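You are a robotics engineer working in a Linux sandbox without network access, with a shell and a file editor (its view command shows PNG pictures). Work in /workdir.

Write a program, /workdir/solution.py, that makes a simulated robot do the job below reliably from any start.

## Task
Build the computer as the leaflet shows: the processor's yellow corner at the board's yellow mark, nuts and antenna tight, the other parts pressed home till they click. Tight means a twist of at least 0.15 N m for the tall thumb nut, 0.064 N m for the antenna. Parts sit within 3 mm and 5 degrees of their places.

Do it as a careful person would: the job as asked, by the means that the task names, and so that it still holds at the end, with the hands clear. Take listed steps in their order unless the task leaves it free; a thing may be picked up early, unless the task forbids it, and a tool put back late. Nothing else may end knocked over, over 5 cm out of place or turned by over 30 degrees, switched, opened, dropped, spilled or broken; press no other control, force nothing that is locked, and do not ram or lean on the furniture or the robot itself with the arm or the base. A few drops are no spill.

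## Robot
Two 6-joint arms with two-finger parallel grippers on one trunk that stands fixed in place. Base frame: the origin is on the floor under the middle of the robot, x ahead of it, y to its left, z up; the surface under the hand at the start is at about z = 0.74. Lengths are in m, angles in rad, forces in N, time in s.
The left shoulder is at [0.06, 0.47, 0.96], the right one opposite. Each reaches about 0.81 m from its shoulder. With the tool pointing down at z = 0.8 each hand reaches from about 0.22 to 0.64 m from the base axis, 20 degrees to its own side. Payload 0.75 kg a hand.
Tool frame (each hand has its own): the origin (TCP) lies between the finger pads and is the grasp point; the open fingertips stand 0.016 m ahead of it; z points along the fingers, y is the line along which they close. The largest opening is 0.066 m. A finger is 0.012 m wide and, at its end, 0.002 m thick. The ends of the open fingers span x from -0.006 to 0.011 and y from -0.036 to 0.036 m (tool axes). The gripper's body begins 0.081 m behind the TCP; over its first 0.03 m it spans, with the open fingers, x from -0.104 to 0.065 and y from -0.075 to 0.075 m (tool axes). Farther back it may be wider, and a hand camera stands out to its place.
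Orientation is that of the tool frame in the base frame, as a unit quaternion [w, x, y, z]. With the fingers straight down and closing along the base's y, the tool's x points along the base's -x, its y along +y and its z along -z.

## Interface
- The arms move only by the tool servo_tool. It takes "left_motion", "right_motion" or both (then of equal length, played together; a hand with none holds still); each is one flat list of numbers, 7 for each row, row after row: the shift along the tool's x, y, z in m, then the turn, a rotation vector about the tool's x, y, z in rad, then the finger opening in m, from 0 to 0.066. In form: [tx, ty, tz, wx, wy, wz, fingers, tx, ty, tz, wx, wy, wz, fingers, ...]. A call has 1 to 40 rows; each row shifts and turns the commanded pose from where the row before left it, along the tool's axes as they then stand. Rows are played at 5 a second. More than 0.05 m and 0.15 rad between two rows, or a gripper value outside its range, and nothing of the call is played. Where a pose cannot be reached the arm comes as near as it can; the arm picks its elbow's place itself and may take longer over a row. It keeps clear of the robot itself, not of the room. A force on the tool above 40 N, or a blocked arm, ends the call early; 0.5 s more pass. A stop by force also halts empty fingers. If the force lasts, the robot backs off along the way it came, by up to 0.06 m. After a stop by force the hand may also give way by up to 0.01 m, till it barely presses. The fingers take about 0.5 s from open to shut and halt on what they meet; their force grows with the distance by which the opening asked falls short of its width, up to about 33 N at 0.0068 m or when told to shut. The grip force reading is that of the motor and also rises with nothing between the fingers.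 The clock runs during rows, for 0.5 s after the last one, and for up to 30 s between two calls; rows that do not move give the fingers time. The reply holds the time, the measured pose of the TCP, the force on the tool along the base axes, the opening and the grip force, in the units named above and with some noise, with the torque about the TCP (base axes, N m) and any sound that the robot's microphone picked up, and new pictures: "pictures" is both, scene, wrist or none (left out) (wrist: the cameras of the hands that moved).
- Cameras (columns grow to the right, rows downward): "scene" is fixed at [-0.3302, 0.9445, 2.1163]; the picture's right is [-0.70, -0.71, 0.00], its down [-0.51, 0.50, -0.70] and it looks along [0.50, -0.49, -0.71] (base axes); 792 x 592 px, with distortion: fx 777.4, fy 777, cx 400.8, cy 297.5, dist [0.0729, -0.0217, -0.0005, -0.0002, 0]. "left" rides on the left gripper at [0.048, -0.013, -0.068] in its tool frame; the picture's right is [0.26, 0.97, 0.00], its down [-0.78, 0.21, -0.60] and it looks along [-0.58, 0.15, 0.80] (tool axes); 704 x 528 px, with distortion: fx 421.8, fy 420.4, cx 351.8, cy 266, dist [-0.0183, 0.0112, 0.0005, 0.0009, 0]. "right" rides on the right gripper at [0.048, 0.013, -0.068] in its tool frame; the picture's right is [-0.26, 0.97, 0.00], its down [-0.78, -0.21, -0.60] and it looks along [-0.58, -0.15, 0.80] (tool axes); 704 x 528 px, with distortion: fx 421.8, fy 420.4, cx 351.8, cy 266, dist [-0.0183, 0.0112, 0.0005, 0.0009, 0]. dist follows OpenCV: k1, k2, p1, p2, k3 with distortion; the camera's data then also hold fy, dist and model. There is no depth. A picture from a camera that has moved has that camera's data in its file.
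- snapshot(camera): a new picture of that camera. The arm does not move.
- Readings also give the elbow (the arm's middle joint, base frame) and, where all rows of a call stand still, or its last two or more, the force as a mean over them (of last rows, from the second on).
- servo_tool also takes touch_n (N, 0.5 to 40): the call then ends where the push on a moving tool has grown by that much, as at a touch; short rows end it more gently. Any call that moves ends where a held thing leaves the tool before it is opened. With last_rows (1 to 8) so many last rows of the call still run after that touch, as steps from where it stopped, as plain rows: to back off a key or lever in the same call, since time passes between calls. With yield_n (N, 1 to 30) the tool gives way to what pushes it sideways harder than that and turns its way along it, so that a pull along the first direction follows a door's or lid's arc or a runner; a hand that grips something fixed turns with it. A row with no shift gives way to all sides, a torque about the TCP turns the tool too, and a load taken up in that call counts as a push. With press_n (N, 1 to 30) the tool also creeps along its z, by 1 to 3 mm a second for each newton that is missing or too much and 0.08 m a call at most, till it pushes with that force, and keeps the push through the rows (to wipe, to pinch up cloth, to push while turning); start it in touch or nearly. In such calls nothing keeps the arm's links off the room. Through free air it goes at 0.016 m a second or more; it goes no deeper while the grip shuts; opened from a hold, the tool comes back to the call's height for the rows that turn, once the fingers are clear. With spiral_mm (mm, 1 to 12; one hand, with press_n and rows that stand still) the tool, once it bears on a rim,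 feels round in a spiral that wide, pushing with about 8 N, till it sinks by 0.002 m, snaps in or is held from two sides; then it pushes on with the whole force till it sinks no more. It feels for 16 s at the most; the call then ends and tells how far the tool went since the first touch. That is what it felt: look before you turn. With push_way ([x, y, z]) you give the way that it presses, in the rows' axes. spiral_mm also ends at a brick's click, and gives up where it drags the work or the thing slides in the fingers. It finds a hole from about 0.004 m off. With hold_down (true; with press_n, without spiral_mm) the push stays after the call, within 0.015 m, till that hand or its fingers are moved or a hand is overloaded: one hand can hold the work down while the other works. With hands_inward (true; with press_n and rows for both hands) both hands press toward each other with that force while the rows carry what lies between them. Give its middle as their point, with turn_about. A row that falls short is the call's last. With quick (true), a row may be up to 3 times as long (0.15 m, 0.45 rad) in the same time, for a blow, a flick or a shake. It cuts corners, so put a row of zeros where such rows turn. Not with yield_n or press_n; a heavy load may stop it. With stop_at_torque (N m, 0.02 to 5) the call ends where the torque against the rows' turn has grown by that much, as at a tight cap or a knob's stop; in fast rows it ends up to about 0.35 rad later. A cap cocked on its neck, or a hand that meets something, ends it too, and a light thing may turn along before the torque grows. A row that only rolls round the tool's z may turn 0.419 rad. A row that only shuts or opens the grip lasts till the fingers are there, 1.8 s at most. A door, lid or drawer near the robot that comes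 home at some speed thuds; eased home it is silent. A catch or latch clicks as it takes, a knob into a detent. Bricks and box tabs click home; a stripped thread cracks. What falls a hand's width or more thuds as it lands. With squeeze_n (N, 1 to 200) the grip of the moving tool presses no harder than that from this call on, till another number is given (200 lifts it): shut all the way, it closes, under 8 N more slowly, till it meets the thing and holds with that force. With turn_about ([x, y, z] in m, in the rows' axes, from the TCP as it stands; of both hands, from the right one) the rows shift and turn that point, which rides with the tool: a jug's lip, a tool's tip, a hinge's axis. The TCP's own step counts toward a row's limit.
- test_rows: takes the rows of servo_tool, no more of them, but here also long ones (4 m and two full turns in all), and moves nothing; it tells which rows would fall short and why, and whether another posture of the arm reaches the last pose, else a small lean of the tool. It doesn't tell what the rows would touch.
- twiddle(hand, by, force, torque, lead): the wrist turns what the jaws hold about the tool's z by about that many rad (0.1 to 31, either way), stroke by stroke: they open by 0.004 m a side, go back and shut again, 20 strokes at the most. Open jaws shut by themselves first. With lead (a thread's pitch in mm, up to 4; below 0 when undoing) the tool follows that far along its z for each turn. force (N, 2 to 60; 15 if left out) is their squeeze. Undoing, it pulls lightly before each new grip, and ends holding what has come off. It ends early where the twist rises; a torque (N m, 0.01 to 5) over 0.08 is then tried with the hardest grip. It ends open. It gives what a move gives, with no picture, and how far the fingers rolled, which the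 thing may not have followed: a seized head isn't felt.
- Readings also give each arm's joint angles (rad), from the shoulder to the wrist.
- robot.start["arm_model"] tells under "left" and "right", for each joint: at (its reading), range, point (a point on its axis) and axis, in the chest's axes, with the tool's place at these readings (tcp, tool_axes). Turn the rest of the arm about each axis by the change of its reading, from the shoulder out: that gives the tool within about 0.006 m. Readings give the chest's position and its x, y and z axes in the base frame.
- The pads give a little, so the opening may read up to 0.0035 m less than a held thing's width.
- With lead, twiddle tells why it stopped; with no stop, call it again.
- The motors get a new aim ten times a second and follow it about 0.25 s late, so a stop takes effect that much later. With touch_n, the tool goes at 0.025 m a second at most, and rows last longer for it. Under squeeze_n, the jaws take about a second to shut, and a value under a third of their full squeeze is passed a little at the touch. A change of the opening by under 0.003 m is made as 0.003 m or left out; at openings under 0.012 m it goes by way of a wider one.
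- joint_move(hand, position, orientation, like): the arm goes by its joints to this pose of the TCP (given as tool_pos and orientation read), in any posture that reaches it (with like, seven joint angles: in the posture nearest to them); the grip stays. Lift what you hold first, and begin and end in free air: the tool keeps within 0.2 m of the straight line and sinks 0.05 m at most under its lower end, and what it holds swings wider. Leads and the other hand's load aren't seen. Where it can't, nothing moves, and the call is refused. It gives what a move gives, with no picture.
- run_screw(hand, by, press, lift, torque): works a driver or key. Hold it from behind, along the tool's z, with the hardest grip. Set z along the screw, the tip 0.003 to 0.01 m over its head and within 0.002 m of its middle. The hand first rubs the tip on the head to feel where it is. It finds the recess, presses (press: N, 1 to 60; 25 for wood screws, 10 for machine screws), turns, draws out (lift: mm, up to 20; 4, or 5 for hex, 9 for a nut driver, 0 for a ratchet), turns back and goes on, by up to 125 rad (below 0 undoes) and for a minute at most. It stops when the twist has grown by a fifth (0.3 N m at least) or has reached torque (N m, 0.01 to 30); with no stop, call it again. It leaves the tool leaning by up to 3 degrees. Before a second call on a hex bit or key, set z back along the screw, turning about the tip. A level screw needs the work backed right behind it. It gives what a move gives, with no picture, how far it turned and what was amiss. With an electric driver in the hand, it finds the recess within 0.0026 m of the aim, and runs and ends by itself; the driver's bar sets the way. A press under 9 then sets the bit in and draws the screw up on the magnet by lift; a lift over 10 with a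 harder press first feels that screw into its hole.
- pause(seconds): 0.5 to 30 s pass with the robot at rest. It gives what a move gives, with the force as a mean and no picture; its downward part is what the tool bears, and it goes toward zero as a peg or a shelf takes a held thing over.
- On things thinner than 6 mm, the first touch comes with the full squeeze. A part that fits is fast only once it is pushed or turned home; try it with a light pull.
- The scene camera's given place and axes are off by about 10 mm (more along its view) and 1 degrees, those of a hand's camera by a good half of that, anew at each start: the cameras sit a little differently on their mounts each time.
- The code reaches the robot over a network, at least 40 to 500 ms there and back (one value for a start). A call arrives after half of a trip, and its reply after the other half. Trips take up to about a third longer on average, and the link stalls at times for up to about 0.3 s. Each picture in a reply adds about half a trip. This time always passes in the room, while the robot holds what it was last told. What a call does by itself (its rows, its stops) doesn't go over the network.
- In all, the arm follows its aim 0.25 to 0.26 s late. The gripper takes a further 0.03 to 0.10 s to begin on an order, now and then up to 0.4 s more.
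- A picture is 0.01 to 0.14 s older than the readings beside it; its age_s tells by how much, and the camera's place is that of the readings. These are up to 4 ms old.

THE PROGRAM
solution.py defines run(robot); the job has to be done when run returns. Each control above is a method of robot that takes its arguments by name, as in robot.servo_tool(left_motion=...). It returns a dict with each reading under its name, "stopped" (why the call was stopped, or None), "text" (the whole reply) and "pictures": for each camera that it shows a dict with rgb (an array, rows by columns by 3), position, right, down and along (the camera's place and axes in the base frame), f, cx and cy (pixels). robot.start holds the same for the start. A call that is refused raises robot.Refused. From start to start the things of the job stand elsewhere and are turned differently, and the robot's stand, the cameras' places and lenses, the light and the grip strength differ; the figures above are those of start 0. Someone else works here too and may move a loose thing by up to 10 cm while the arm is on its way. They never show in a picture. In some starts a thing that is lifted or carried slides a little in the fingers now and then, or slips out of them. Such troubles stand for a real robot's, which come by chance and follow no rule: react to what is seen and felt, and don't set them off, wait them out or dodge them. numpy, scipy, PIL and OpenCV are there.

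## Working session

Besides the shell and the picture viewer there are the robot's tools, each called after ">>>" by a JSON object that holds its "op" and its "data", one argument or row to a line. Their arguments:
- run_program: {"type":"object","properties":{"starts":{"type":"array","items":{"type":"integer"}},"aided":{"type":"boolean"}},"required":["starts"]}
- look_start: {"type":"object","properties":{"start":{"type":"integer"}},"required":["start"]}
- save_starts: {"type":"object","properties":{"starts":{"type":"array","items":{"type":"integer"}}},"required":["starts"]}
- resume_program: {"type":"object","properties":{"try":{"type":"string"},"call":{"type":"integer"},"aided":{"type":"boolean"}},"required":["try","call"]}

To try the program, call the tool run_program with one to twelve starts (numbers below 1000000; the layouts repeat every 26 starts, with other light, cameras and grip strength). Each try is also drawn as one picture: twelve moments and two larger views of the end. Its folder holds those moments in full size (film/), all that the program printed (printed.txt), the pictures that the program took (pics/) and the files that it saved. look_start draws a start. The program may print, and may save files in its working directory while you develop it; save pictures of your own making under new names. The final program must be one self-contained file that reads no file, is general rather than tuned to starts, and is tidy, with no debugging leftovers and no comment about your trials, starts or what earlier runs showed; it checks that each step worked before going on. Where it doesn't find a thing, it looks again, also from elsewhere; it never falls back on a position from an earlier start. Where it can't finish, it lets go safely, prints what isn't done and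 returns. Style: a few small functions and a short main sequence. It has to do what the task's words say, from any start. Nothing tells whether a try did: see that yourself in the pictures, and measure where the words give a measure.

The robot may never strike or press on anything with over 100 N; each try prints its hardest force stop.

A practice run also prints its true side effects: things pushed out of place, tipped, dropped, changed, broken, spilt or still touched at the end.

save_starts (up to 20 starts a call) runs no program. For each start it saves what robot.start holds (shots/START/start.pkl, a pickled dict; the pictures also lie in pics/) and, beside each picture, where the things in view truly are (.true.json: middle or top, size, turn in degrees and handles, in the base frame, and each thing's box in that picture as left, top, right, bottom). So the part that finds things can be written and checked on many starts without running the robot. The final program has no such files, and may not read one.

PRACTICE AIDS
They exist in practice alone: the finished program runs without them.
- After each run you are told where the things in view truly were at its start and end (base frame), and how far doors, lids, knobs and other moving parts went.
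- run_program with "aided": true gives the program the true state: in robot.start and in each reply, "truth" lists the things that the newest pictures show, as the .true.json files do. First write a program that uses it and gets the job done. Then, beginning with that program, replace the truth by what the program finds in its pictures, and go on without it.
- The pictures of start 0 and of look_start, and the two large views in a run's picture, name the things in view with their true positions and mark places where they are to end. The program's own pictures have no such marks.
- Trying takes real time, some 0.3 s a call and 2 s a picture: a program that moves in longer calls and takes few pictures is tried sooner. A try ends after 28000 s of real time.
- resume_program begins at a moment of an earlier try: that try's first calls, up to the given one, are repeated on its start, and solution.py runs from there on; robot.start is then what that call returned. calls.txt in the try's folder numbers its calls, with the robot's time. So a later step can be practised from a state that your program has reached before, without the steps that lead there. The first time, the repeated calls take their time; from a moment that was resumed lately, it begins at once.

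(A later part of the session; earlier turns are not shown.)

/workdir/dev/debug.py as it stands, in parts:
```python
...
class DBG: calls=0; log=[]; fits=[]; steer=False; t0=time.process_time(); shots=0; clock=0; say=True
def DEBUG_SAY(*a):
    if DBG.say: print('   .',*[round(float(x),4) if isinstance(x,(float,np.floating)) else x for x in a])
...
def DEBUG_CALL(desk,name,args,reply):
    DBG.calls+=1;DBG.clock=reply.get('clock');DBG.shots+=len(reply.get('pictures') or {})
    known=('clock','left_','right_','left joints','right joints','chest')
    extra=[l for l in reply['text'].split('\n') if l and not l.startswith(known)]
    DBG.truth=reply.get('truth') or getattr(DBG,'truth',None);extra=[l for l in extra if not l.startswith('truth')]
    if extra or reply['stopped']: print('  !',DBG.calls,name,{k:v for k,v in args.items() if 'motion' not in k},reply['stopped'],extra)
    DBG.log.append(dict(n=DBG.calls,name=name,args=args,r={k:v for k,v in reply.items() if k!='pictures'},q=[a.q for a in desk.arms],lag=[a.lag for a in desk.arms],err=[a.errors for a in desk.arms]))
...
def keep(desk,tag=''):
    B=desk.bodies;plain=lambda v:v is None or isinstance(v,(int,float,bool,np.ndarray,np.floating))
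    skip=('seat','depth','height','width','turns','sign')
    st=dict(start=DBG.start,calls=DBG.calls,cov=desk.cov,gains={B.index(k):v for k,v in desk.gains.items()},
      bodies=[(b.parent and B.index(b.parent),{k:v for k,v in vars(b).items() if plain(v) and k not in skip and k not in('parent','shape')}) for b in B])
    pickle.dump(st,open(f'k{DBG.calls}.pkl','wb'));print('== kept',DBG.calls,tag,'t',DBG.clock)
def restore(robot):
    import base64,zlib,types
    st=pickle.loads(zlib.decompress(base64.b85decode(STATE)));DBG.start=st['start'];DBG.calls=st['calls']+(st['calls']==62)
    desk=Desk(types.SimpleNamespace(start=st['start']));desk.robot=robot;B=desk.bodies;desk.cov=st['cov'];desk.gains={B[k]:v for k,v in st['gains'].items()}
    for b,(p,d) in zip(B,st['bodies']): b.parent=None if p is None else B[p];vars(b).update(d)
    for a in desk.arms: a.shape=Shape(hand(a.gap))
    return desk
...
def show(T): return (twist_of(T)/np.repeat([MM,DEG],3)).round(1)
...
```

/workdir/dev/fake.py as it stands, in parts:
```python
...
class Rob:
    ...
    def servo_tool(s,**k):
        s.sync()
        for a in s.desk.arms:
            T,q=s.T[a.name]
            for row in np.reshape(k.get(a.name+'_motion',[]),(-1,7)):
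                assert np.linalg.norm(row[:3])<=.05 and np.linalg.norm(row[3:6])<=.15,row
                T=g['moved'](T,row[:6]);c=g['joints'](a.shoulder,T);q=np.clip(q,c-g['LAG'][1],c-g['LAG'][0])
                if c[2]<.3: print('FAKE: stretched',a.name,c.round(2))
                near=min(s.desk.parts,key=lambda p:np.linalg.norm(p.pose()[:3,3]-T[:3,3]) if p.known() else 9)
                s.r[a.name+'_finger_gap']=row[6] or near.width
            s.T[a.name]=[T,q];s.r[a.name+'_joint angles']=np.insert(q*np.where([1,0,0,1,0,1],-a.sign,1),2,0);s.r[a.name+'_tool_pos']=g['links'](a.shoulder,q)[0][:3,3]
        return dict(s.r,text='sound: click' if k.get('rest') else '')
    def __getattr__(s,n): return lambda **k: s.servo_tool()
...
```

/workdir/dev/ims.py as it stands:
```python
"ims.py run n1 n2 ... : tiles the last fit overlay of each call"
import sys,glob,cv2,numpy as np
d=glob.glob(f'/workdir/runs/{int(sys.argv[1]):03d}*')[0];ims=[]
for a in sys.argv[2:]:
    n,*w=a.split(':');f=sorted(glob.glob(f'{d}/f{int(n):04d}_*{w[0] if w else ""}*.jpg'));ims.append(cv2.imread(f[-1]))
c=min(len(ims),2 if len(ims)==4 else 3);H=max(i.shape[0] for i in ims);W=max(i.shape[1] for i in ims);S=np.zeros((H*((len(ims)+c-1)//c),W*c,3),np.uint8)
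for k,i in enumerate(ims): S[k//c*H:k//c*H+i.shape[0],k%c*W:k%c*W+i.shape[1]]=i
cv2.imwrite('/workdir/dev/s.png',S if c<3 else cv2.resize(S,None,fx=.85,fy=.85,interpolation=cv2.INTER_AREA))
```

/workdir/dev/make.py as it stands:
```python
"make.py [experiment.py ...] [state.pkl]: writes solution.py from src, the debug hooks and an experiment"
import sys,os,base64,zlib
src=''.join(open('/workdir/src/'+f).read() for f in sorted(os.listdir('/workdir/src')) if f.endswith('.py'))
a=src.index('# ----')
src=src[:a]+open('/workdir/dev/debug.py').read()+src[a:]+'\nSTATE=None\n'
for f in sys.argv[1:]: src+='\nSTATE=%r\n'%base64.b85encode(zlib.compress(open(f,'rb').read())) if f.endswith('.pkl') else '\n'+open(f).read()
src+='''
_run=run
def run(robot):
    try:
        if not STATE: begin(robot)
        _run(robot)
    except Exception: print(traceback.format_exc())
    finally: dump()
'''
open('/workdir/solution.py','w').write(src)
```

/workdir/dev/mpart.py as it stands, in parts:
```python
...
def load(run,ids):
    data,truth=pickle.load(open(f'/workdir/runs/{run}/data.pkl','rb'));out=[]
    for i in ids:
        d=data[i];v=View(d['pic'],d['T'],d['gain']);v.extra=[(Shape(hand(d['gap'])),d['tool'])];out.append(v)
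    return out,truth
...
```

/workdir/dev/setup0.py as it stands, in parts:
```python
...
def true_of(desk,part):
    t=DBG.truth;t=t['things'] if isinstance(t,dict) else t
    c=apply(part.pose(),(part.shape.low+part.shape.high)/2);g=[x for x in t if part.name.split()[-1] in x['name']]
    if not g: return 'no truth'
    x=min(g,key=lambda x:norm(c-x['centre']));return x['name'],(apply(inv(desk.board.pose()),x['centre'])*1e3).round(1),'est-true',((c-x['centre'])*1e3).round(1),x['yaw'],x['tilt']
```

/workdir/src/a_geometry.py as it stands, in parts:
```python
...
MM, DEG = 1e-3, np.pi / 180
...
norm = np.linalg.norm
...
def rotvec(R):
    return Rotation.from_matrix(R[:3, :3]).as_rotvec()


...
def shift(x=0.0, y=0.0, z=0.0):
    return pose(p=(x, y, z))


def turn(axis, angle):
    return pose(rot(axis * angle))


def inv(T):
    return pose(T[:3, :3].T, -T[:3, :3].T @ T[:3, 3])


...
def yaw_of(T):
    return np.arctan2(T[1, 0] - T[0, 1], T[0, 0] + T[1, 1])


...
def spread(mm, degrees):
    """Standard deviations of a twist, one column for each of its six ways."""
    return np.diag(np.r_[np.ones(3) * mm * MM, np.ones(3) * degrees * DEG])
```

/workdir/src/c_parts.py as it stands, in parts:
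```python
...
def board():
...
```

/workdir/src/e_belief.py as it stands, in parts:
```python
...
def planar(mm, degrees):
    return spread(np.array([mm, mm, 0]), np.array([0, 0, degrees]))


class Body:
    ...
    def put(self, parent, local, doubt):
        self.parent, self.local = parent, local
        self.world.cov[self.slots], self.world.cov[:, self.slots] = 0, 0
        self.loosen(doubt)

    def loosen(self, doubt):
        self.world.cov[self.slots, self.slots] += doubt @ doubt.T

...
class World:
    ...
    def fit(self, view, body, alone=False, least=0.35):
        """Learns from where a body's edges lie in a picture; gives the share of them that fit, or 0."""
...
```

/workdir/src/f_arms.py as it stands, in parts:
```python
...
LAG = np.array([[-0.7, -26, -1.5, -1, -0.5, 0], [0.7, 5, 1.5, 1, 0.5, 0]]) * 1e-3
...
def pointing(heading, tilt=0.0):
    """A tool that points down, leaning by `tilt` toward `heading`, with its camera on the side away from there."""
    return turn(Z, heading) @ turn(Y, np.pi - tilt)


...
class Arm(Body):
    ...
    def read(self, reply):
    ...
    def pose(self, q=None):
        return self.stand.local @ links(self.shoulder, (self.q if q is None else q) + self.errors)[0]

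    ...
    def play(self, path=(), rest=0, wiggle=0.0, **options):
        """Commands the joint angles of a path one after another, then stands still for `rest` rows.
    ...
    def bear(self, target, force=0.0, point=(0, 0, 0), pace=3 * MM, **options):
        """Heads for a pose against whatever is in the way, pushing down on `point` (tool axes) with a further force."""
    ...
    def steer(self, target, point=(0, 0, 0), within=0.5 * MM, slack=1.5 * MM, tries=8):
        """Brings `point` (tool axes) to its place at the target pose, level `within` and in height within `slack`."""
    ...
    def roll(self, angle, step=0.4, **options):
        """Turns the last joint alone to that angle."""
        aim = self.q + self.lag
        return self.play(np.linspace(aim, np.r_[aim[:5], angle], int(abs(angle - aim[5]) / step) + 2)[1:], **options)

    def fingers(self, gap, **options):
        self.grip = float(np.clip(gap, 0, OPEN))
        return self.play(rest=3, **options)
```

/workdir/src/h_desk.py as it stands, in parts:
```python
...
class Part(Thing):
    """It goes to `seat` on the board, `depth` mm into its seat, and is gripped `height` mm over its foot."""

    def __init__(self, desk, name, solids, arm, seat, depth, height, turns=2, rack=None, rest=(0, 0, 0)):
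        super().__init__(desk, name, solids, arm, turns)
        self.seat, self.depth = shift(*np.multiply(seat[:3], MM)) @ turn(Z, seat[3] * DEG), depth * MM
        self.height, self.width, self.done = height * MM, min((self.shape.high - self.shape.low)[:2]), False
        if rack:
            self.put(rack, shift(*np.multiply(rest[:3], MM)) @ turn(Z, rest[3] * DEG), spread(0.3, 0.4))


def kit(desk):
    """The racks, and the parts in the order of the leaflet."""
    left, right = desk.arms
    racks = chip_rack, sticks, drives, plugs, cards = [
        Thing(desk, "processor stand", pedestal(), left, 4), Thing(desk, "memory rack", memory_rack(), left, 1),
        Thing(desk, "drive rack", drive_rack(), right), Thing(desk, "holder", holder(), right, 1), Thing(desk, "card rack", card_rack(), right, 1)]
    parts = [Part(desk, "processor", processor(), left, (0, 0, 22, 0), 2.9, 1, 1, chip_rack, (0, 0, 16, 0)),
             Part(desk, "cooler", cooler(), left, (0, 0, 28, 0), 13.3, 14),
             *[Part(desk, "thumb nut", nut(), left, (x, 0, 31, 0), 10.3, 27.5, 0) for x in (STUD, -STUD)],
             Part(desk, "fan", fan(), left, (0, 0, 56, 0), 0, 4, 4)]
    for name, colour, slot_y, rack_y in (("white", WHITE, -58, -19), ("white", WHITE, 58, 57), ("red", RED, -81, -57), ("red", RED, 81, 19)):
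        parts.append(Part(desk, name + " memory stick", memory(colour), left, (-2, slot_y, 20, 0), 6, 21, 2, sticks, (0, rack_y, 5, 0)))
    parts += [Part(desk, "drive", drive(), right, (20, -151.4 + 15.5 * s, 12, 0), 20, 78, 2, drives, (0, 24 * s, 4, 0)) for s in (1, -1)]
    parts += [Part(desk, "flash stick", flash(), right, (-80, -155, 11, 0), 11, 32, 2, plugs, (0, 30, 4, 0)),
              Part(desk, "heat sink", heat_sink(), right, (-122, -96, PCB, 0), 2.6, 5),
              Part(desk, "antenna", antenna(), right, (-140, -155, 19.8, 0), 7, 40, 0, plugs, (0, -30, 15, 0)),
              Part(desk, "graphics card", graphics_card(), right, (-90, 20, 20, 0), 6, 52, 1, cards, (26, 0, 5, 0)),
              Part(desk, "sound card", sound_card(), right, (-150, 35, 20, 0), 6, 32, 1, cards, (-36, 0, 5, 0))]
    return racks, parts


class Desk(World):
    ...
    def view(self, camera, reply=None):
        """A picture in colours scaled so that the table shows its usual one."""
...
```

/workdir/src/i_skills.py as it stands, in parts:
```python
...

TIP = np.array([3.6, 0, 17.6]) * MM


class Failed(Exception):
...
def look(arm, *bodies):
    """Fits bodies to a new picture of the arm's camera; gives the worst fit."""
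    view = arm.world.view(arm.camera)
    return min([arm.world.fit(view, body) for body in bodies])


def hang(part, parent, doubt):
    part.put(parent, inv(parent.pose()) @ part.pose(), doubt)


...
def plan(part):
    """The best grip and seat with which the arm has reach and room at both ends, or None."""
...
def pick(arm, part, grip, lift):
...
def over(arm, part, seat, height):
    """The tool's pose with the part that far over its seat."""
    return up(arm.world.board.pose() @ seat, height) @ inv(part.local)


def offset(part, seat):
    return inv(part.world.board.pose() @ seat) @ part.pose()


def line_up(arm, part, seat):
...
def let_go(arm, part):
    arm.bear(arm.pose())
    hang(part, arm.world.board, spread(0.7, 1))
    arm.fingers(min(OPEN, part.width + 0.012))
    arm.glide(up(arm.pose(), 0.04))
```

View /workdir/dev/s.png

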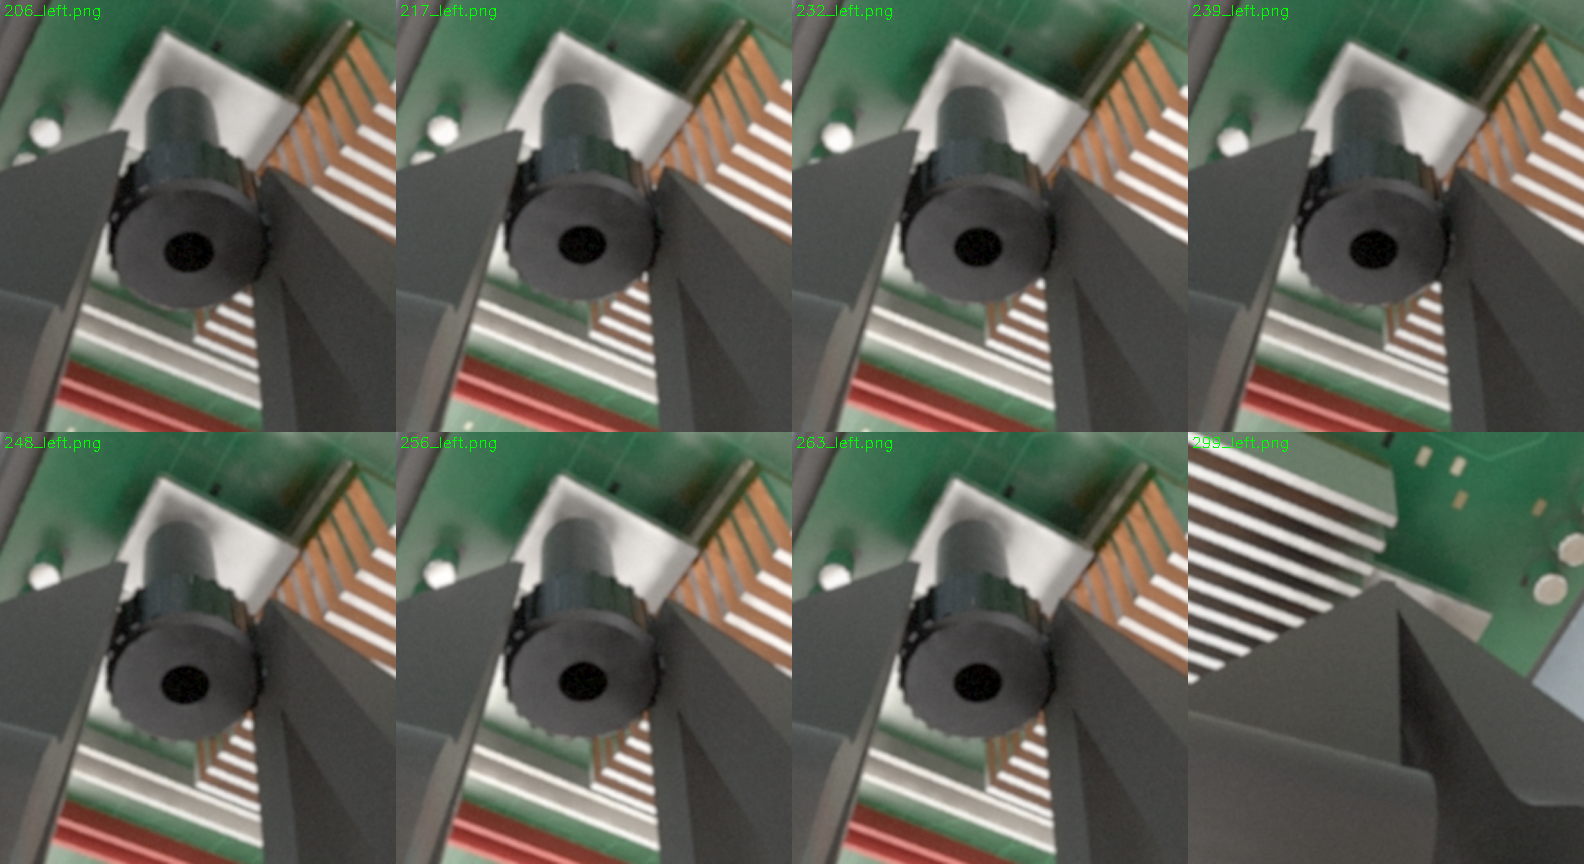

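```bash
cd /workdir && sed -i 's/assert np.linalg.norm(row\[:3\])<=.05 and np.linalg.norm(row\[3:6\])<=.15,row/assert np.linalg.norm(row[:3])<=.05 and np.linalg.norm(row[3:6])<=(.419 if np.linalg.norm(row[3:5])<1e-9 else .15),row/' dev/fake.py && cat > dev/x7.py <<'E'
def screw_test(arm,part,seat,strokes,final,step=.06):
    desk=arm.world;B=desk.board;z=offset(part,seat)[2,3]-.001
    def axis(z):
        T=B.pose()@seat@shift(z=z+part.height+TIP[2]);return min((T@pointing(h)@shift(-.001) for h in np.arange(0,360,1)*DEG),key=lambda U:norm(rotvec(inv(U)@arm.pose())))
    hang(part,B,spread(1,1))
    for k in range(strokes+1):
        arm.bear(arm.pose());arm.fingers(part.width+.01);arm.roll(-2.7,rest=1);arm.steer(axis(z),TIP*Z,.6*MM,1*MM)
        arm.fingers(0,pictures='wrist');a=arm.q[5];t=true_of(desk,part)[1:];p=arm.pose()
        if k==strokes: break
        r=arm.roll(2.7,stop_at_torque=.12,rest=2,pictures='wrist');print(k,'rolled',round(arm.q[5]-a,2),'z',round(z*1e3,1),t[0],t[2:],'gap',arm.gap,r[arm.name+'_finger_force'],'tz',r[arm.name+'_torque'][2],arm.force,(arm.pose()-p)[:3,3]*1e3)
        z-=(arm.q[5]-a)/6.28*.001
        if r['stopped']: break
    keep(desk,'snug');o=[]
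    for k in range(final):
        r=arm.roll(arm.q[5]+arm.lag[5]+step,rest=3);o.append((round(arm.q[5],2),r[arm.name+'_torque'][2],round(arm.gap*1e3,1)))
        if arm.gap<part.width-.003 or arm.q[5]>2.8: break
    print(' '.join(f'{a}:{b}' for a,b,c in o),o[-1]);desk.view(arm.camera);print(true_of(desk,part))
def run(robot):
    desk=restore(robot);L,R=desk.arms;B=desk.board;DBG.say=False
    part=desk.parts[2];screw_test(L,part,part.seat,7,70)
E
python3 dev/make.py dev/setup0.py dev/x7.py runs/017_start6/k158.pkl && python3 dev/fake.py 6 | tail -2 | cut -c1-200
```

```text
('tall thumb nut', array([125.5, 361.8,  20.7]), 'est-true', array([ -59.8, -366.6,   39.3]), -116.0, 0)
calls 275 pictures 351 clock 0.0 cpu 1
```

>>> {"op": "resume_program", "data": {
  "try": "017_start6",
  "call": 158,
  "aided": true
}}

```text
start 6: the program ran to its end; ended at 434 s after 110 calls; force stops 0; side effects: gc nut0 is still touched; picture: runs/019_start6/film.png
truly, at the start (base frame, m): processor middle [0.645, 0.212, 0.759], turned -108.0 degrees; cooler middle [0.605, 0.324, 0.754], turned -96.0 degrees; tall thumb nut middle [0.641, 0.413, 0.76], turned -113.0 degrees; tall thumb nut middle [0.49, 0.41, 0.76], turned -116.0 degrees; cooler fan middle [0.594, 0.478, 0.748], turned -100.0 degrees; red memory stick middle [0.422, 0.313, 0.763], turned -85.0 degrees; white memory stick middle [0.419, 0.351, 0.763], turned -85.0 degrees; white memory stick middle [0.426, 0.276, 0.763], turned -85.0 degrees; red memory stick middle [0.429, 0.238, 0.763], turned -85.0 degrees; graphics card middle [0.67, -0.311, 0.782], turned -94.0 degrees; sound card middle [0.621, -0.308, 0.773], turned -94.0 degrees; teal drive middle [0.515, -0.223, 0.794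], turned -72.0 degrees; teal drive middle [0.53, -0.269, 0.794], turned -72.0 degrees; purple heat sink middle [0.476, -0.349, 0.748], turned -92.0 degrees; yellow flash stick middle [0.38, -0.195, 0.77], turned -58.0 degrees; antenna middle [0.412, -0.246, 0.801], turned -58.0 degrees
truly, at the end (base frame, m): cooler middle [0.382, 0.043, 0.783], turned -87.0 degrees; tall thumb nut middle [0.429, 0.045, 0.793], turned 164.0 degrees; tall thumb nut middle [0.49, 0.41, 0.76], turned -116.0 degrees; cooler fan middle [0.594, 0.478, 0.748], turned -100.0 degrees; red memory stick middle [0.422, 0.313, 0.763], turned -85.0 degrees; white memory stick middle [0.419, 0.351, 0.763], turned -85.0 degrees; white memory stick middle [0.426, 0.276, 0.763], turned -85.0 degrees; red memory stick middle [0.429, 0.238, 0.763], turned -85.0 degrees; graphics card middle [0.67, -0.311, 0.782], turned -94.0 degrees; sound card middle [0.621, -0.308, 0.773], turned -94.0 degrees; teal drive middle [0.515, -0.223, 0.794], turned -72.0 degrees; teal drive middle [0.53, -0.269, 0.794], turned -72.0 degrees; purple heat sink middle [0.476, -0.349, 0.748], turned -92.0 degrees; yellow flash stick middle [0.38, -0.195, 0.77], turned -58.0 degrees; antenna middle [0.412, -0.246, 0.801], turned -58.0 degrees; computer test frame middle [0.34, 0.008, 0.762], turned -87.0 degrees
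0 rolled 5.39 z 7.6 [44.6  0.7 59.3] (array([ 1.2, -1.6,  0.3]), -175.0, 0) gap 0.0196 28.8 tz 0.05 [ 7.6 -7.7  6.9] [-0.1   -0.504 -0.813]
1 rolled 5.38 z 6.7 [44.6  0.7 58.3] (array([ 1.2, -1.6,  1.3]), -124.0, 0) gap 0.0196 29.3 tz 0.07 [  9.2 -10.4   5.7] [-0.104 -0.295 -0.711]
2 rolled 5.39 z 5.8 [44.6  0.7 57.3] (array([ 1.2, -1.6,  2.3]), -70.0, 0) gap 0.0199 28.9 tz 0.07 [  8.7 -10.6   5.4] [-0.707 -0.601 -0.808]
3 rolled 5.38 z 5.0 [44.6  0.7 56.3] (array([ 1.2, -1.6,  3.3]), -18.0, 0) gap 0.0198 29.2 tz 0.04 [-6.6  5.2 -0.7] [-0.102 -0.009 -0.79 ]
4 rolled 5.38 z 4.1 [44.6  0.7 55.3] (array([ 1.2, -1.6,  4.3]), 34.0, 0) gap 0.0196 29.7 tz 0.09 [-4.9  4.5  0.8] [-1.192  0.002 -0.63 ]
5 rolled 5.37 z 3.3 [43.6  1.8 54.3] (array([ 2.2, -2.6,  5.3]), 86.0, 0) gap 0.0194 28.8 tz 0.02 [ 10.5 -14.8   4.6] [ 0.29   0.085 -0.763]
6 rolled 5.39 z 2.4 [43.6  1.8 54.3] (array([ 2.2, -2.6,  5.3]), 143.0, 0) gap 0.0198 28.9 tz 0.11 [ 7.8 -8.1  2.6] [ 0.198  0.186 -0.577]
== kept 221 snug t 370.2
-2.64:0.06 -2.58:0.09 -2.52:0.05 -2.46:0.08 -2.4:0.19 -2.34:0.17 -2.28:0.11 -2.22:0.09 -2.16:0.15 -2.1:0.17 -2.04:0.21 -1.99:0.22 -1.92:0.22 -1.87:0.28 -1.81:0.22 -1.75:0.23 -1.69:0.2 -1.62:0.11 -1.56:0.15 -1.5:0.09 -1.44:0.19 -1.39:0.29 -1.32:0.27 -1.27:0.29 -1.21:0.26 -1.14:0.24 -1.08:0.23 -1.02:0.17 -0.96:0.1 -0.9:0.16 -0.85:0.25 -0.79:0.34 -0.73:0.32 -0.67:0.29 -0.6:0.26 -0.53:0.14 -0.48:0.17 -0.42:0.26 -0.37:0.35 -0.31:0.33 -0.24:0.26 -0.18:0.17 -0.11:0.14 -0.06:0.12 -0.01:0.28 0.06:0.16 (np.float64(0.06), 0.16, 17.5)
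('tall thumb nut', array([44.6,  0.7, 53.3]), 'est-true', array([ 1.2, -1.6,  6.3]), 164.0, 0)
calls 268 pictures 16 clock 433.6 cpu 1
```

```bash
cd /workdir && cat >> src/i_skills.py <<'E'


def regrip(arm, part, seat, height):
    """Opens, winds the wrist back and grips a screwed part again, round its axis."""
    arm.bear(arm.pose())
    arm.fingers(part.width + 0.01)
    arm.roll(-2.7, rest=1)
    top = arm.world.board.pose() @ seat @ shift(z=height + part.height + TIP[2]) @ pointing(0)
    arm.steer(top @ turn(Z, yaw_of(inv(top) @ arm.pose())) @ shift(-MM), TIP * Z, 0.6 * MM, MM)
    arm.fingers(0)


def screw(arm, part, seat):
    """Runs a part down its thread, stroke by stroke, until the wrist feels the twist that it needs."""
    height = offset(part, seat)[2, 3]
    hang(part, arm.world.board, spread(1, 1))
    for _ in range(16):
        regrip(arm, part, seat, height)
        start, reply = arm.q[5], arm.roll(2.7, stop_at_torque=0.7 * part.twist, rest=1)
        height = max(0.0, height - (arm.q[5] - start) / (2 * np.pi) * PITCH)
        DEBUG_SAY("stroke", arm.q[5] - start, height, arm.gap, reply[arm.name + "_torque"][2], true_of(arm.world, part)[1])
        if reply["stopped"]:
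            regrip(arm, part, seat, height)
            twists = [arm.roll(-2.7 + 0.08 * k, rest=3)[arm.name + "_torque"][2] for k in range(1, 11)]
            DEBUG_SAY("twists", twists, arm.gap)
            if np.sort(twists)[-2] > part.twist + FRICTION:
                part.put(arm.world.board, seat, spread(0.5, 0.5))
                return
    raise Failed("the " + part.name + " does not get tight")
E
python3 - <<'E'
s=open('/workdir/src/i_skills.py').read()
s=s.replace("TIP = np.array([3.6, 0, 17.6]) * MM\n","TIP = np.array([3.6, 0, 17.6]) * MM\nPITCH, FRICTION = 1 * MM, 0.06\n")
s=s.replace("    hang(part, arm.world.board, spread(0.7, 1))\n","    hang(part, arm.world.board, spread(0.7, 1))\n")
open('/workdir/src/i_skills.py','w').write(s)
s=open('/workdir/src/h_desk.py').read()
s=s.replace("rest=(0, 0, 0)):","rest=(0, 0, 0), twist=0.0):").replace("min((self.shape.high - self.shape.low)[:2]), False","min((self.shape.high - self.shape.low)[:2]), False\n        self.twist = twist")
s=s.replace("(x, 0, 31, 0), 10.3, 27.5, 0)","(x, 0, 32, 0), 9.3, 27, 0, twist=0.15)").replace("(0, -30, 15, 0))","(0, -30, 15, 0), 0.064)")
open('/workdir/src/h_desk.py','w').write(s)
s=open('/workdir/dev/debug.py').read()
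s=s.replace("'turns','sign')","'turns','sign','twist')")
open('/workdir/dev/debug.py','w').write(s)
E
cat > dev/x6.py <<'E'
def seen(arm,part,seat,tag):
    part.loosen(spread(.3,.5));desk=arm.world;desk.board.loosen(planar(.3,.2));a=show(offset(part,seat));s=DBG.say;DBG.say=False;q=look(arm,part,desk.board);DBG.say=s;t=true_of(desk,part)
    print('>>',tag,DBG.calls,a,show(offset(part,seat)),round(q,2),'F',arm.force,*t[1:2],*t[3:])
def leave(arm,part,seat):
    desk=arm.world;let_go(arm,part);part.loosen(spread(1,2));v=desk.view(arm.camera);desk.fit(v,desk.board,alone=True);desk.fit(v,part);print('>> left at',show(offset(part,seat)),*true_of(desk,part));keep(desk,'placed')
def do(desk,part):
    arm=part.arm;print('=====',part.name);DBG.say=True
    grip,seat=plan(part);DBG.say=False;pick(arm,part,grip,.03 if part.rack_depth is None else part.rack_depth);print(*true_of(desk,part));keep(desk,'picked')
    line_up(arm,part,seat);foot=part.local[:3,3];keep(desk,'lined');print(show(offset(part,seat)))
    arm.bear(over(arm,part,seat,part.depth-.006),0,foot);seen(arm,part,seat,'peck')
    if part.twist: DBG.say=True;screw(arm,part,seat);DBG.say=False
    else:
        if part.depth>.005 and offset(part,seat)[2,3]>part.depth-.0015:
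            r=arm.play(rest=10,press_n=10,spiral_mm=3,push_way=[float(v) for v in -arm.pose()[2,:3]]);arm.lag=LAG[1]*0;seen(arm,part,seat,'spiral')
        desk.heard=''
        for f in (3,8,13,18,23,28):
            arm.bear(over(arm,part,seat,0),f,foot);seen(arm,part,seat,f)
            if 'click' in desk.heard: break
    leave(arm,part,seat)
Part.rack_depth=None
E
cat > dev/x8.py <<'E'
def run(robot):
    desk=restore(robot);L,R=desk.arms;B=desk.board;DBG.say=False
    part=desk.parts[2];regrip(L,part,part.seat,0);part.put(B,part.seat,spread(.5,.5));leave(L,part,part.seat)
    for part in desk.parts[3:7]: do(desk,part)
E
python3 dev/make.py dev/setup0.py dev/x6.py dev/x8.py runs/019_start6/k221.pkl && python3 dev/fake.py 6 | tail -4 | cut -c1-200
```

```text
    raise Failed("the " + part.name + " does not get tight")
sol.Failed: the thumb nut does not get tight

calls 332 pictures 333 clock 0.0 cpu 1
```

```bash
cd /workdir && python3 - <<'E'
s=open('dev/fake.py').read()
s=s.replace("return dict(s.r,text='sound: click' if k.get('rest') else '')","return dict(s.r,text='click',left_torque=[0,0,.4],right_torque=[0,0,.4],stopped='torque' if 'stop_at_torque' in k else None)")
open('dev/fake.py','w').write(s)
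s=open('dev/debug.py').read()
s=s.replace("extra=[l for l in extra if not l.startswith('truth')]","extra=[l for l in extra if not l.startswith('truth') and l!='click' and l!=reply['stopped']]")
open('dev/debug.py','w').write(s)
s=open('dev/x8.py').read()
s=s.replace("regrip(L,part,part.seat,0);part.put(B,part.seat,spread(.5,.5));","part.local=part.seat;DBG.say=True;screw(L,part,part.seat);DBG.say=False;")
open('dev/x8.py','w').write(s)
E
python3 dev/make.py dev/setup0.py dev/x6.py dev/x8.py runs/019_start6/k221.pkl && python3 dev/fake.py 6 | tail -2 | cut -c1-200
```

```text
== kept 360 placed t 0.0
calls 360 pictures 417 clock 0.0 cpu 3
```

>>> {"op": "resume_program", "data": {
  "try": "019_start6",
  "call": 221,
  "aided": true
}}

```text
start 6: the program ran to its end; ended at 837 s after 299 calls; force stops 17, the hardest at 50 N; side effects: none; picture: runs/020_start6/film.png
truly, at the start (base frame, m): processor middle [0.645, 0.212, 0.759], turned -108.0 degrees; cooler middle [0.605, 0.324, 0.754], turned -96.0 degrees; tall thumb nut middle [0.641, 0.413, 0.76], turned -113.0 degrees; tall thumb nut middle [0.49, 0.41, 0.76], turned -116.0 degrees; cooler fan middle [0.594, 0.478, 0.748], turned -100.0 degrees; red memory stick middle [0.422, 0.313, 0.763], turned -85.0 degrees; white memory stick middle [0.419, 0.351, 0.763], turned -85.0 degrees; white memory stick middle [0.426, 0.276, 0.763], turned -85.0 degrees; red memory stick middle [0.429, 0.238, 0.763], turned -85.0 degrees; graphics card middle [0.67, -0.311, 0.782], turned -94.0 degrees; sound card middle [0.621, -0.308, 0.773], turned -94.0 degrees; teal drive middle [0.515, -0.223, 0.794], turned -72.0 degrees; teal drive middle [0.53, -0.269, 0.794], turned -72.0 degrees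; purple heat sink middle [0.476, -0.349, 0.748], turned -92.0 degrees; yellow flash stick middle [0.38, -0.195, 0.77], turned -58.0 degrees; antenna middle [0.412, -0.246, 0.801], turned -58.0 degrees
truly, at the end (base frame, m): cooler middle [0.376, 0.063, 0.783], turned -86.0 degrees; tall thumb nut middle [0.423, 0.065, 0.793], turned 171.0 degrees; tall thumb nut middle [0.331, 0.059, 0.793], turned 134.0 degrees; cooler fan middle [0.376, 0.063, 0.805], turned -86.0 degrees; red memory stick middle [0.422, 0.314, 0.763], turned -85.0 degrees; white memory stick middle [0.377, 0.12, 0.77], turned 36.0 degrees; white memory stick middle [0.379, 0.004, 0.778], turned 95.0 degrees; red memory stick middle [0.429, 0.238, 0.763], turned -85.0 degrees; graphics card middle [0.67, -0.311, 0.782], turned -94.0 degrees; sound card middle [0.621, -0.308, 0.773], turned -94.0 degrees; teal drive middle [0.515, -0.223, 0.794], turned -72.0 degrees; teal drive middle [0.53, -0.269, 0.794], turned -72.0 degrees; purple heat sink middle [0.476, -0.349, 0.748], turned -92.0 degrees; yellow flash stick middle [0.38, -0.195, 0.77], turned -58.0 degrees; antenna middle [0.412, -0.246, 0.801], turned -58.0 degrees; computer test frame middle [0.334, 0.027, 0.762], turned -86.0 degrees
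_tool {'pictures': 'wrist'} None ['stops so far: 13, the hardest at 50 N']
>> 8 508 [ 1.6  5.1 12.5 -0.2  0.1  0.2] [ 1.6  4.9 12.6 -0.5  0.1  0.3] 0.0 F [ 2.9 -2.5  3.2] [-2.2 64.5 52.6] [ 1.9 -1.4 -2. ] -86.0 1
  ! 509 servo_tool {} stopped in row 12 (left hand): the force on the tool passed its limit at 40 N (the readings are from after the stop); the commanded pose is now the measured one ['stops so far: 14, the hardest at 50 N']
  ! 510 servo_tool {'pictures': 'wrist'} None ['stops so far: 14, the hardest at 50 N']
>> 13 510 [ 2.1  5.3 12.5  0.1 -0.4  0.2] [ 2.   5.4 12.5  0.  -0.5  0.2] 0.0 F [ 1.6 -2.5  2.4] [-2.2 64.5 52.6] [ 2.2 -1.  -2.1] -86.0 1
  ! 511 servo_tool {} stopped in row 13 (left hand): the force on the tool passed its limit at 40 N (the readings are from after the stop); the commanded pose is now the measured one ['stops so far: 15, the hardest at 50 N']
  ! 512 servo_tool {'pictures': 'wrist'} None ['stops so far: 15, the hardest at 50 N']
>> 18 512 [ 2.   5.4 12.3  0.2 -0.3  0.3] [ 2.   5.5 12.3  0.1 -0.3  0.3] 0.0 F [ 1.7 -2.   1.2] [-2.2 64.5 52.6] [ 2.1 -1.  -2.3] -86.0 1
  ! 513 servo_tool {} stopped in row 14 (left hand): the force on the tool passed its limit at 40 N (the readings are from after the stop); the commanded pose is now the measured one ['stops so far: 16, the hardest at 50 N']
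  ! 514 servo_tool {'pictures': 'wrist'} None ['stops so far: 16, the hardest at 50 N']
>> 23 514 [ 2.   5.6 12.2  0.3 -0.2  0.3] [ 1.9  5.5 12.2  0.2 -0.2  0.3] 0.0 F [-3.3  4.3  0.8] [-2.2 64.5 52.6] [ 2.1 -1.  -2.4] -86.0 1
  ! 515 servo_tool {} stopped in row 14 (left hand): the force on the tool passed its limit at 40 N (the readings are from after the stop); the commanded pose is now the measured one ['stops so far: 17, the hardest at 50 N']
  ! 516 servo_tool {'pictures': 'wrist'} None ['stops so far: 17, the hardest at 50 N']
>> 28 516 [ 2.1  5.4 12.6  0.3 -0.1  0.2] [ 2.2  5.4 12.5  0.3 -0.1  0.2] 0.0 F [ 1.2 -1.5  2.2] [-2.2 64.5 52.6] [ 2.4 -1.1 -2.1] -86.0 1
  ! 517 servo_tool {} None ['stops so far: 17, the hardest at 50 N']
  ! 518 servo_tool {} None ['stops so far: 17, the hardest at 50 N']
  ! 519 servo_tool {} None ['stops so far: 17, the hardest at 50 N']
  ! 520 servo_tool {'pictures': 'wrist'} None ['stops so far: 17, the hardest at 50 N']
>> left at [ 2.1  5.5 12.5  0.3 -0.1  0.2] white memory stick [-0.4 77.5 30.6] est-true [  1.3 -14.   19.9] 36.0 90
== kept 520 placed t 837.4
calls 520 pictures 52 clock 837.4 cpu 16
```

```bash
cd /workdir && sed -i "s/if not l.startswith('truth') and/if not l.startswith(('truth','stops so far')) and/" dev/debug.py && grep -v "None \['stops so far" runs/020_start6/printed.txt | sed "s/(left hand): //; s/(the readings are from after the stop); the commanded pose is now the measured one//; s/\['stops so far.*//" | cut -c1-210 | head -70
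```

```text
  ! 228 servo_tool {'stop_at_torque': 0.105} stopped in row 3 the torque grew by the amount asked; the commanded pose is now the measured one []
   . stroke 0.427 0.0 0.0194 -0.14 [43.6  1.8 53.3]
   . twists [0.12, 0.16, 0.28, 0.28, 0.21, 0.2, 0.17, 0.15, 0.22, 0.3] 0.0194
>> left at [-0.4 -0.4  0.7 -0.1 -0.3 -0.3] tall thumb nut [43.6  1.7 53.3] est-true [ 2.  -2.  -0.6] 170.0 0
== kept 246 placed t 403.0
===== thumb nut
   . plan thumb nut 0.0533 [-0.  -0.  44.6  0.  -0.  30. ] -90.0 [-0.12  0.56  1.73 -0.03  0.88 -0.19] [-0.98  0.72  1.29 -0.03  1.16  0.02] 0.0143 0.0026
shut # 259 p [493.6 409.2 783.9] lag [ 0.  5. -2.  1.  0.  0.] F [ 2.8 -0.7  4.5] gap 19.9
lifted # 260 p [491.9 409.5 810.7] lag [  0. -26.  -2.   1.   0.   0.] F [ 0.6 -0.3 -7.1] gap 19.9
tall thumb nut [125.7 361.6  48.6] est-true [ 2.9 -0.8 -0.6] -116.0 0
== kept 261 picked t 423.5
== kept 278 lined t 446.4
[ 0.1  0.3 10.6 -0.1  0.2  0.1]
>> peck 280 [-0.  -0.4  7.2  0.1  0.1  0.1] [-0.3 -0.8  7.2  0.3 -0.2  0.2] 0.57 F [0.2 1.8 8.9] [-48.6   0.3  59.2] [1.7 0.2 0. ] -176.0 0
   . stroke 5.402 0.0064 0.0198 0.12 [-48.5   2.3  58.2]
   . stroke 5.383 0.0055 0.0194 0.02 [-48.5   2.3  57.2]
   . stroke 5.378 0.0047 0.0196 -0.01 [-48.5   2.3  56.2]
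   . stroke 5.379 0.0038 0.0199 0.05 [-48.5   2.3  55.2]
   . stroke 5.395 0.0029 0.0198 0.05 [-48.5   2.3  55.2]
   . stroke 5.388 0.0021 0.0194 0.01 [-48.5   2.3  54.2]
   . stroke 5.392 0.0012 0.0196 0.03 [-48.5   2.3  53.2]
  ! 347 servo_tool {'stop_at_torque': 0.105} stopped in row 4 the torque grew by the amount asked; the commanded pose is now the measured one []
   . stroke 1.212 0.001 0.0194 -0.19 [-48.5   2.3  53.2]
   . twists [0.09, 0.24, 0.36, 0.29, 0.25, 0.09, 0.24, 0.23, 0.19, 0.19] 0.0186
>> left at [ 0.5 -0.3  0.8  0.3  0.3  0.3] tall thumb nut [-48.5   2.3  53.2] est-true [ 2.3 -2.8 -0.4] 133.0 0
== kept 366 placed t 597.9
===== fan
   . plan fan 0.2458 [  0.5   0.   22.8   0.  -10.    0. ] 0.0 [ 0.04  0.78  1.39 -0.08  0.82  0.25] [-0.96  0.74  1.27  0.14  1.08 -1.08] 0.0031 0.0042
shut # 375 p [600.7 476.8 761.5] lag [-1.  5. -2. -1.  0.  0.] F [-0.7 -0.5  3.6] gap 54.9
lifted # 376 p [598.4 476.3 783.8] lag [ -1. -26.  -2.   1.   0.   0.] F [ 0.4 -0.2 -7.2] gap 54.9
cooler fan [230.3 423.2  32. ] est-true [ 6.2 -0.5 -1.5] -100.0 1
== kept 377 picked t 614.2
== kept 398 lined t 642.1
[-0.1  0.6  1.5  0.4  0.2  0.1]
>> peck 400 [ 0.6 -0.  -0.4 -0.1 -0.3  0.3] [ 0.3  0.2 -0.2 -0.2 -0.2  0.3] 0.42 F [ 0.8 -0.7 11.7] [-1.7  1.6 66.3] [ 2.1 -1.3 -2.5] -86.0 0
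>> 3 402 [ 0.2  0.2 -0.1 -0.2 -0.2  0.4] [ 0.1  0.2 -0.1 -0.3 -0.1  0.3] 0.42 F [-6.2 10.1 10. ] [-1.7  1.7 66.3] [ 1.9 -1.3 -2.3] -86.0 0
  ! 404 servo_tool {'pictures': 'wrist'} None ['heard: snap']
>> 8 404 [-0.2  0.5 -0.3 -0.1  0.4  0.3] [-0.5  0.9 -0.9 -0.2  0.2  0.1] 0.43 F [-5.7  9.8 18.3] [-2.7  2.8 65.3] [ 2.4 -1.7 -2.2] -86.0 0
>> 13 406 [-0.4  1.1 -1.   0.3  0.3  0.1] [-0.5  1.  -0.9  0.  -0.1  0.1] 0.43 F [-9.4 15.9 26.8] [-2.8  2.8 65.3] [ 2.4 -1.6 -2.2] -86.0 0
  ! 407 servo_tool {} stopped in row 7 the force on the tool passed its limit at 40 N  
>> 18 408 [-0.7  1.  -1.1  0.2  0.3  0.2] [-0.6  1.  -0.8  0.  -0.   0.1] 0.42 F [ 1.4 -1.1  1.8] [-2.6  2.8 65.3] [ 2.1 -1.7 -2.1] -86.0 0
>> 23 410 [-0.5  1.1 -1.   0.2  0.4  0.2] [-0.6  1.  -0.9  0.  -0.   0.1] 0.44 F [-6.5 13.3 21.3] [-2.7  2.7 65.3] [ 2.3 -1.6 -2.1] -86.0 0
  ! 411 servo_tool {} stopped in row 11 the force on the tool passed its limit at 40 N  
>> 28 412 [-0.8  0.9 -1.  -0.1  0.3  0.1] [-0.6  1.  -0.8 -0.1  0.   0.1] 0.43 F [ 0.6 -1.   1.4] [-2.6  2.7 65.3] [ 2.1 -1.6 -2.1] -86.0 0
>> left at [-0.5  0.9 -1.2 -0.4 -0.2  0. ] cooler fan [-2.6  2.7 65.3] est-true [ 2.2 -1.6 -2.5] -86.0 0
== kept 416 placed t 671.1
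===== white memory stick
   . plan white memory stick 0.4882 [ 8.   0.  38.4  0.  15.   0. ] 180.0 [-0.4   0.66  1.58 -0.17  1.17 -0.41] [-1.06  0.92  1.    0.23  1.15  1.94] 0.0069 0.0052
shut # 426 p [437.7 274.9 782.2] lag [ 0.  5. -2.  1.  0.  0.] F [-6.1  2.9  1.3] gap 5.9
lifted # 427 p [436.  275.  808.1] lag [  0. -26.  -2.   1.   0.   0.] F [ 1.3 -1.  -7.1] gap 5.9
white memory stick [ 53.9 231.1  49.9] est-true [ 3.7 -1.6 -1.2] -85.0 0
== kept 428 picked t 688.0
== kept 445 lined t 714.1
[ 0.3 -0.3  8.1 -0.1 -0.1 -0.1]
>> peck 447 [-0.4  0.7  4.6  0.4  0.   0.4] [-0.3  0.2  4.1 -0.4  0.2  0.2] 0.48 F [ 0.5 -3.6  5.3] [ -2.1 -56.8  44.3] [ 0.4 -1.6 -2.2] 94.0 0
>> 3 449 [-0.3  0.2  2.8 -0.3  0.3  0.1] [-0.4  0.2  2.7 -0.3  0.4  0.2] 0.5 F [ 3.7 -5.6  2.4] [ -2.1 -56.8  43.3] [ 0.4 -1.5 -2.6] 93.0 0
>> 8 451 [-0.3 -0.   0.7  0.5 -0.2  0.2] [-0.4 -0.1  0.7  0.5 -0.1  0.1] 0.49 F [0.8 0.8 9.6] [ -2.  -56.7  41.3] [ 0.5 -1.  -2.6] 94.0 1
  ! 452 servo_tool {} None ['heard: snap', 'stops so far: 2, the hardest at 40 N']
>> 13 453 [ 0.2 -0.6 -2.1  0.6 -0.7  0.4] [ 0.1 -0.3 -2.1  1.  -0.5  0. ] 0.51 F [ 4.3 -0.8 19.4] [ -2.  -56.8  38.3] [ 0.1 -0.6 -2.4] 94.0 2
>> 18 455 [ 0.3 -0.7 -2.2  0.5 -1.   0.5] [ 0.2 -0.3 -2.2  0.8 -0.7  0. ] 0.51 F [ 3.7  6.  34.4] [ -3.  -56.9  38.3] [ 1.1 -0.5 -2.5] 94.0 2
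  ! 456 servo_tool {} stopped in row 7 the force on the tool passed its limit at 40 N  
>> 23 457 [ 0.4 -0.3 -2.3  0.7 -0.7 -0. ] [ 0.1 -0.3 -2.2  1.  -0.5  0. ] 0.51 F [ 2.5 -3.9  0. ] [ -2.7 -56.8  38.3] [ 0.8 -0.6 -2.5] 94.0 2
>> 28 459 [ 0.2  0.  -2.4  0.5 -0.9  0.1] [ 0.1 -0.2 -2.3  0.4 -0.5  0. ] 0.5 F [-0.6  4.7 25.9] [ -1.9 -56.6  38.3] [ 0.  -1.1 -2.6] 94.0 1
>> left at [-0.1 -0.4 -3.3 10.1  1.8  1. ] white memory stick [ -4.5 -50.5  38.3] est-true [ 2.2 -3.8 -3.9] 94.0 1
== kept 463 placed t 746.1
===== white memory stick
   . plan white memory stick 0.1016 [ 3.6  0.  38.6  0.  -0.   0. ] 0.0 [-0.3   0.45  1.96 -0.03  0.76 -0.38] [-0.84  0.68  1.45 -0.03  1.04 -0.89] 0.006 0.0032
shut # 477 p [426.6 351.1 781.9] lag [-1.  5. -2.  0.  0.  0.] F [-4.8  0.9  2.6] gap 5.9
lifted # 478 p [425.  351.7 810.7] lag [ -1. -26.  -2.   0.   0.   0.] F [ 0.3  1.  -7.5] gap 5.9
white memory stick [ 54.1 306.5  53.2] est-true [ 4.4 -0.5 -1.5] -85.0 0
```

```bash
cd /workdir && python3 - <<'E'
import pickle,numpy as np
L=pickle.load(open('runs/020_start6/log.pkl','rb'))['log']
for l in L:
    if 457<=l['n']<=468:
        r=l['r'];t=r.get('truth');t=t and (t['things'] if isinstance(t,dict) else t)
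        print(l['n'],len(l['args'].get('left_motion',[]))//7,r['left_tool_pos'],r['left_ft_force'],r['left_finger_gap'],[x['centre'] for x in t or [] if 'frame' in x['name'] or 'fan' in x['name']])
E
python3 dev/ims.py 20 447:mem 459:mem 463:board 400:fan
```

```text
457 1 [0.3782, -0.0076, 0.7959] [2.5, -3.9, 0.0] 0.0059 [[0.381, 0.045, 0.805], [0.339, 0.009, 0.762]]
458 21 [0.3784, -0.0083, 0.7959] [-0.2, 6.4, 25.2] 0.0059 [[0.381, 0.045, 0.805], [0.339, 0.009, 0.762]]
459 1 [0.3785, -0.0083, 0.7959] [-0.6, 4.7, 25.9] 0.0059 [[0.381, 0.045, 0.805], [0.339, 0.009, 0.762]]
460 3 [0.3785, -0.0083, 0.7959] [-0.5, 4.3, 26.0] 0.0059 [[0.381, 0.045, 0.805], [0.339, 0.009, 0.762]]
461 3 [0.3682, -0.0086, 0.7783] [0.0, 0.6, 12.7] 0.0169 [[0.381, 0.045, 0.805], [0.339, 0.009, 0.762]]
462 5 [0.3595, 0.001, 0.7901] [7.7, -14.6, -5.8] 0.0188 [[0.378, 0.051, 0.805], [0.336, 0.015, 0.762]]
463 1 [0.361, 0.0011, 0.7918] [8.9, -16.2, -3.7] 0.0188 [[0.378, 0.051, 0.805], [0.336, 0.015, 0.762]]
464 29 [0.4214, 0.3517, 0.8318] [0.2, -0.4, 4.5] 0.0655 [[0.374, 0.066, 0.805]]
465 1 [0.4213, 0.3518, 0.8316] [0.5, 0.2, 3.0] 0.0655 [[0.374, 0.066, 0.805]]
466 3 [0.4215, 0.3543, 0.8051] [2.3, 0.2, 4.8] 0.0256 [[0.374, 0.066, 0.805]]
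467 1 [0.4214, 0.3543, 0.8046] [-0.3, 0.2, 4.2] 0.0256 [[0.374, 0.066, 0.805]]
468 3 [0.4224, 0.3543, 0.8039] [2.3, -0.4, 4.3] 0.0256 [[0.374, 0.066, 0.805]]
```

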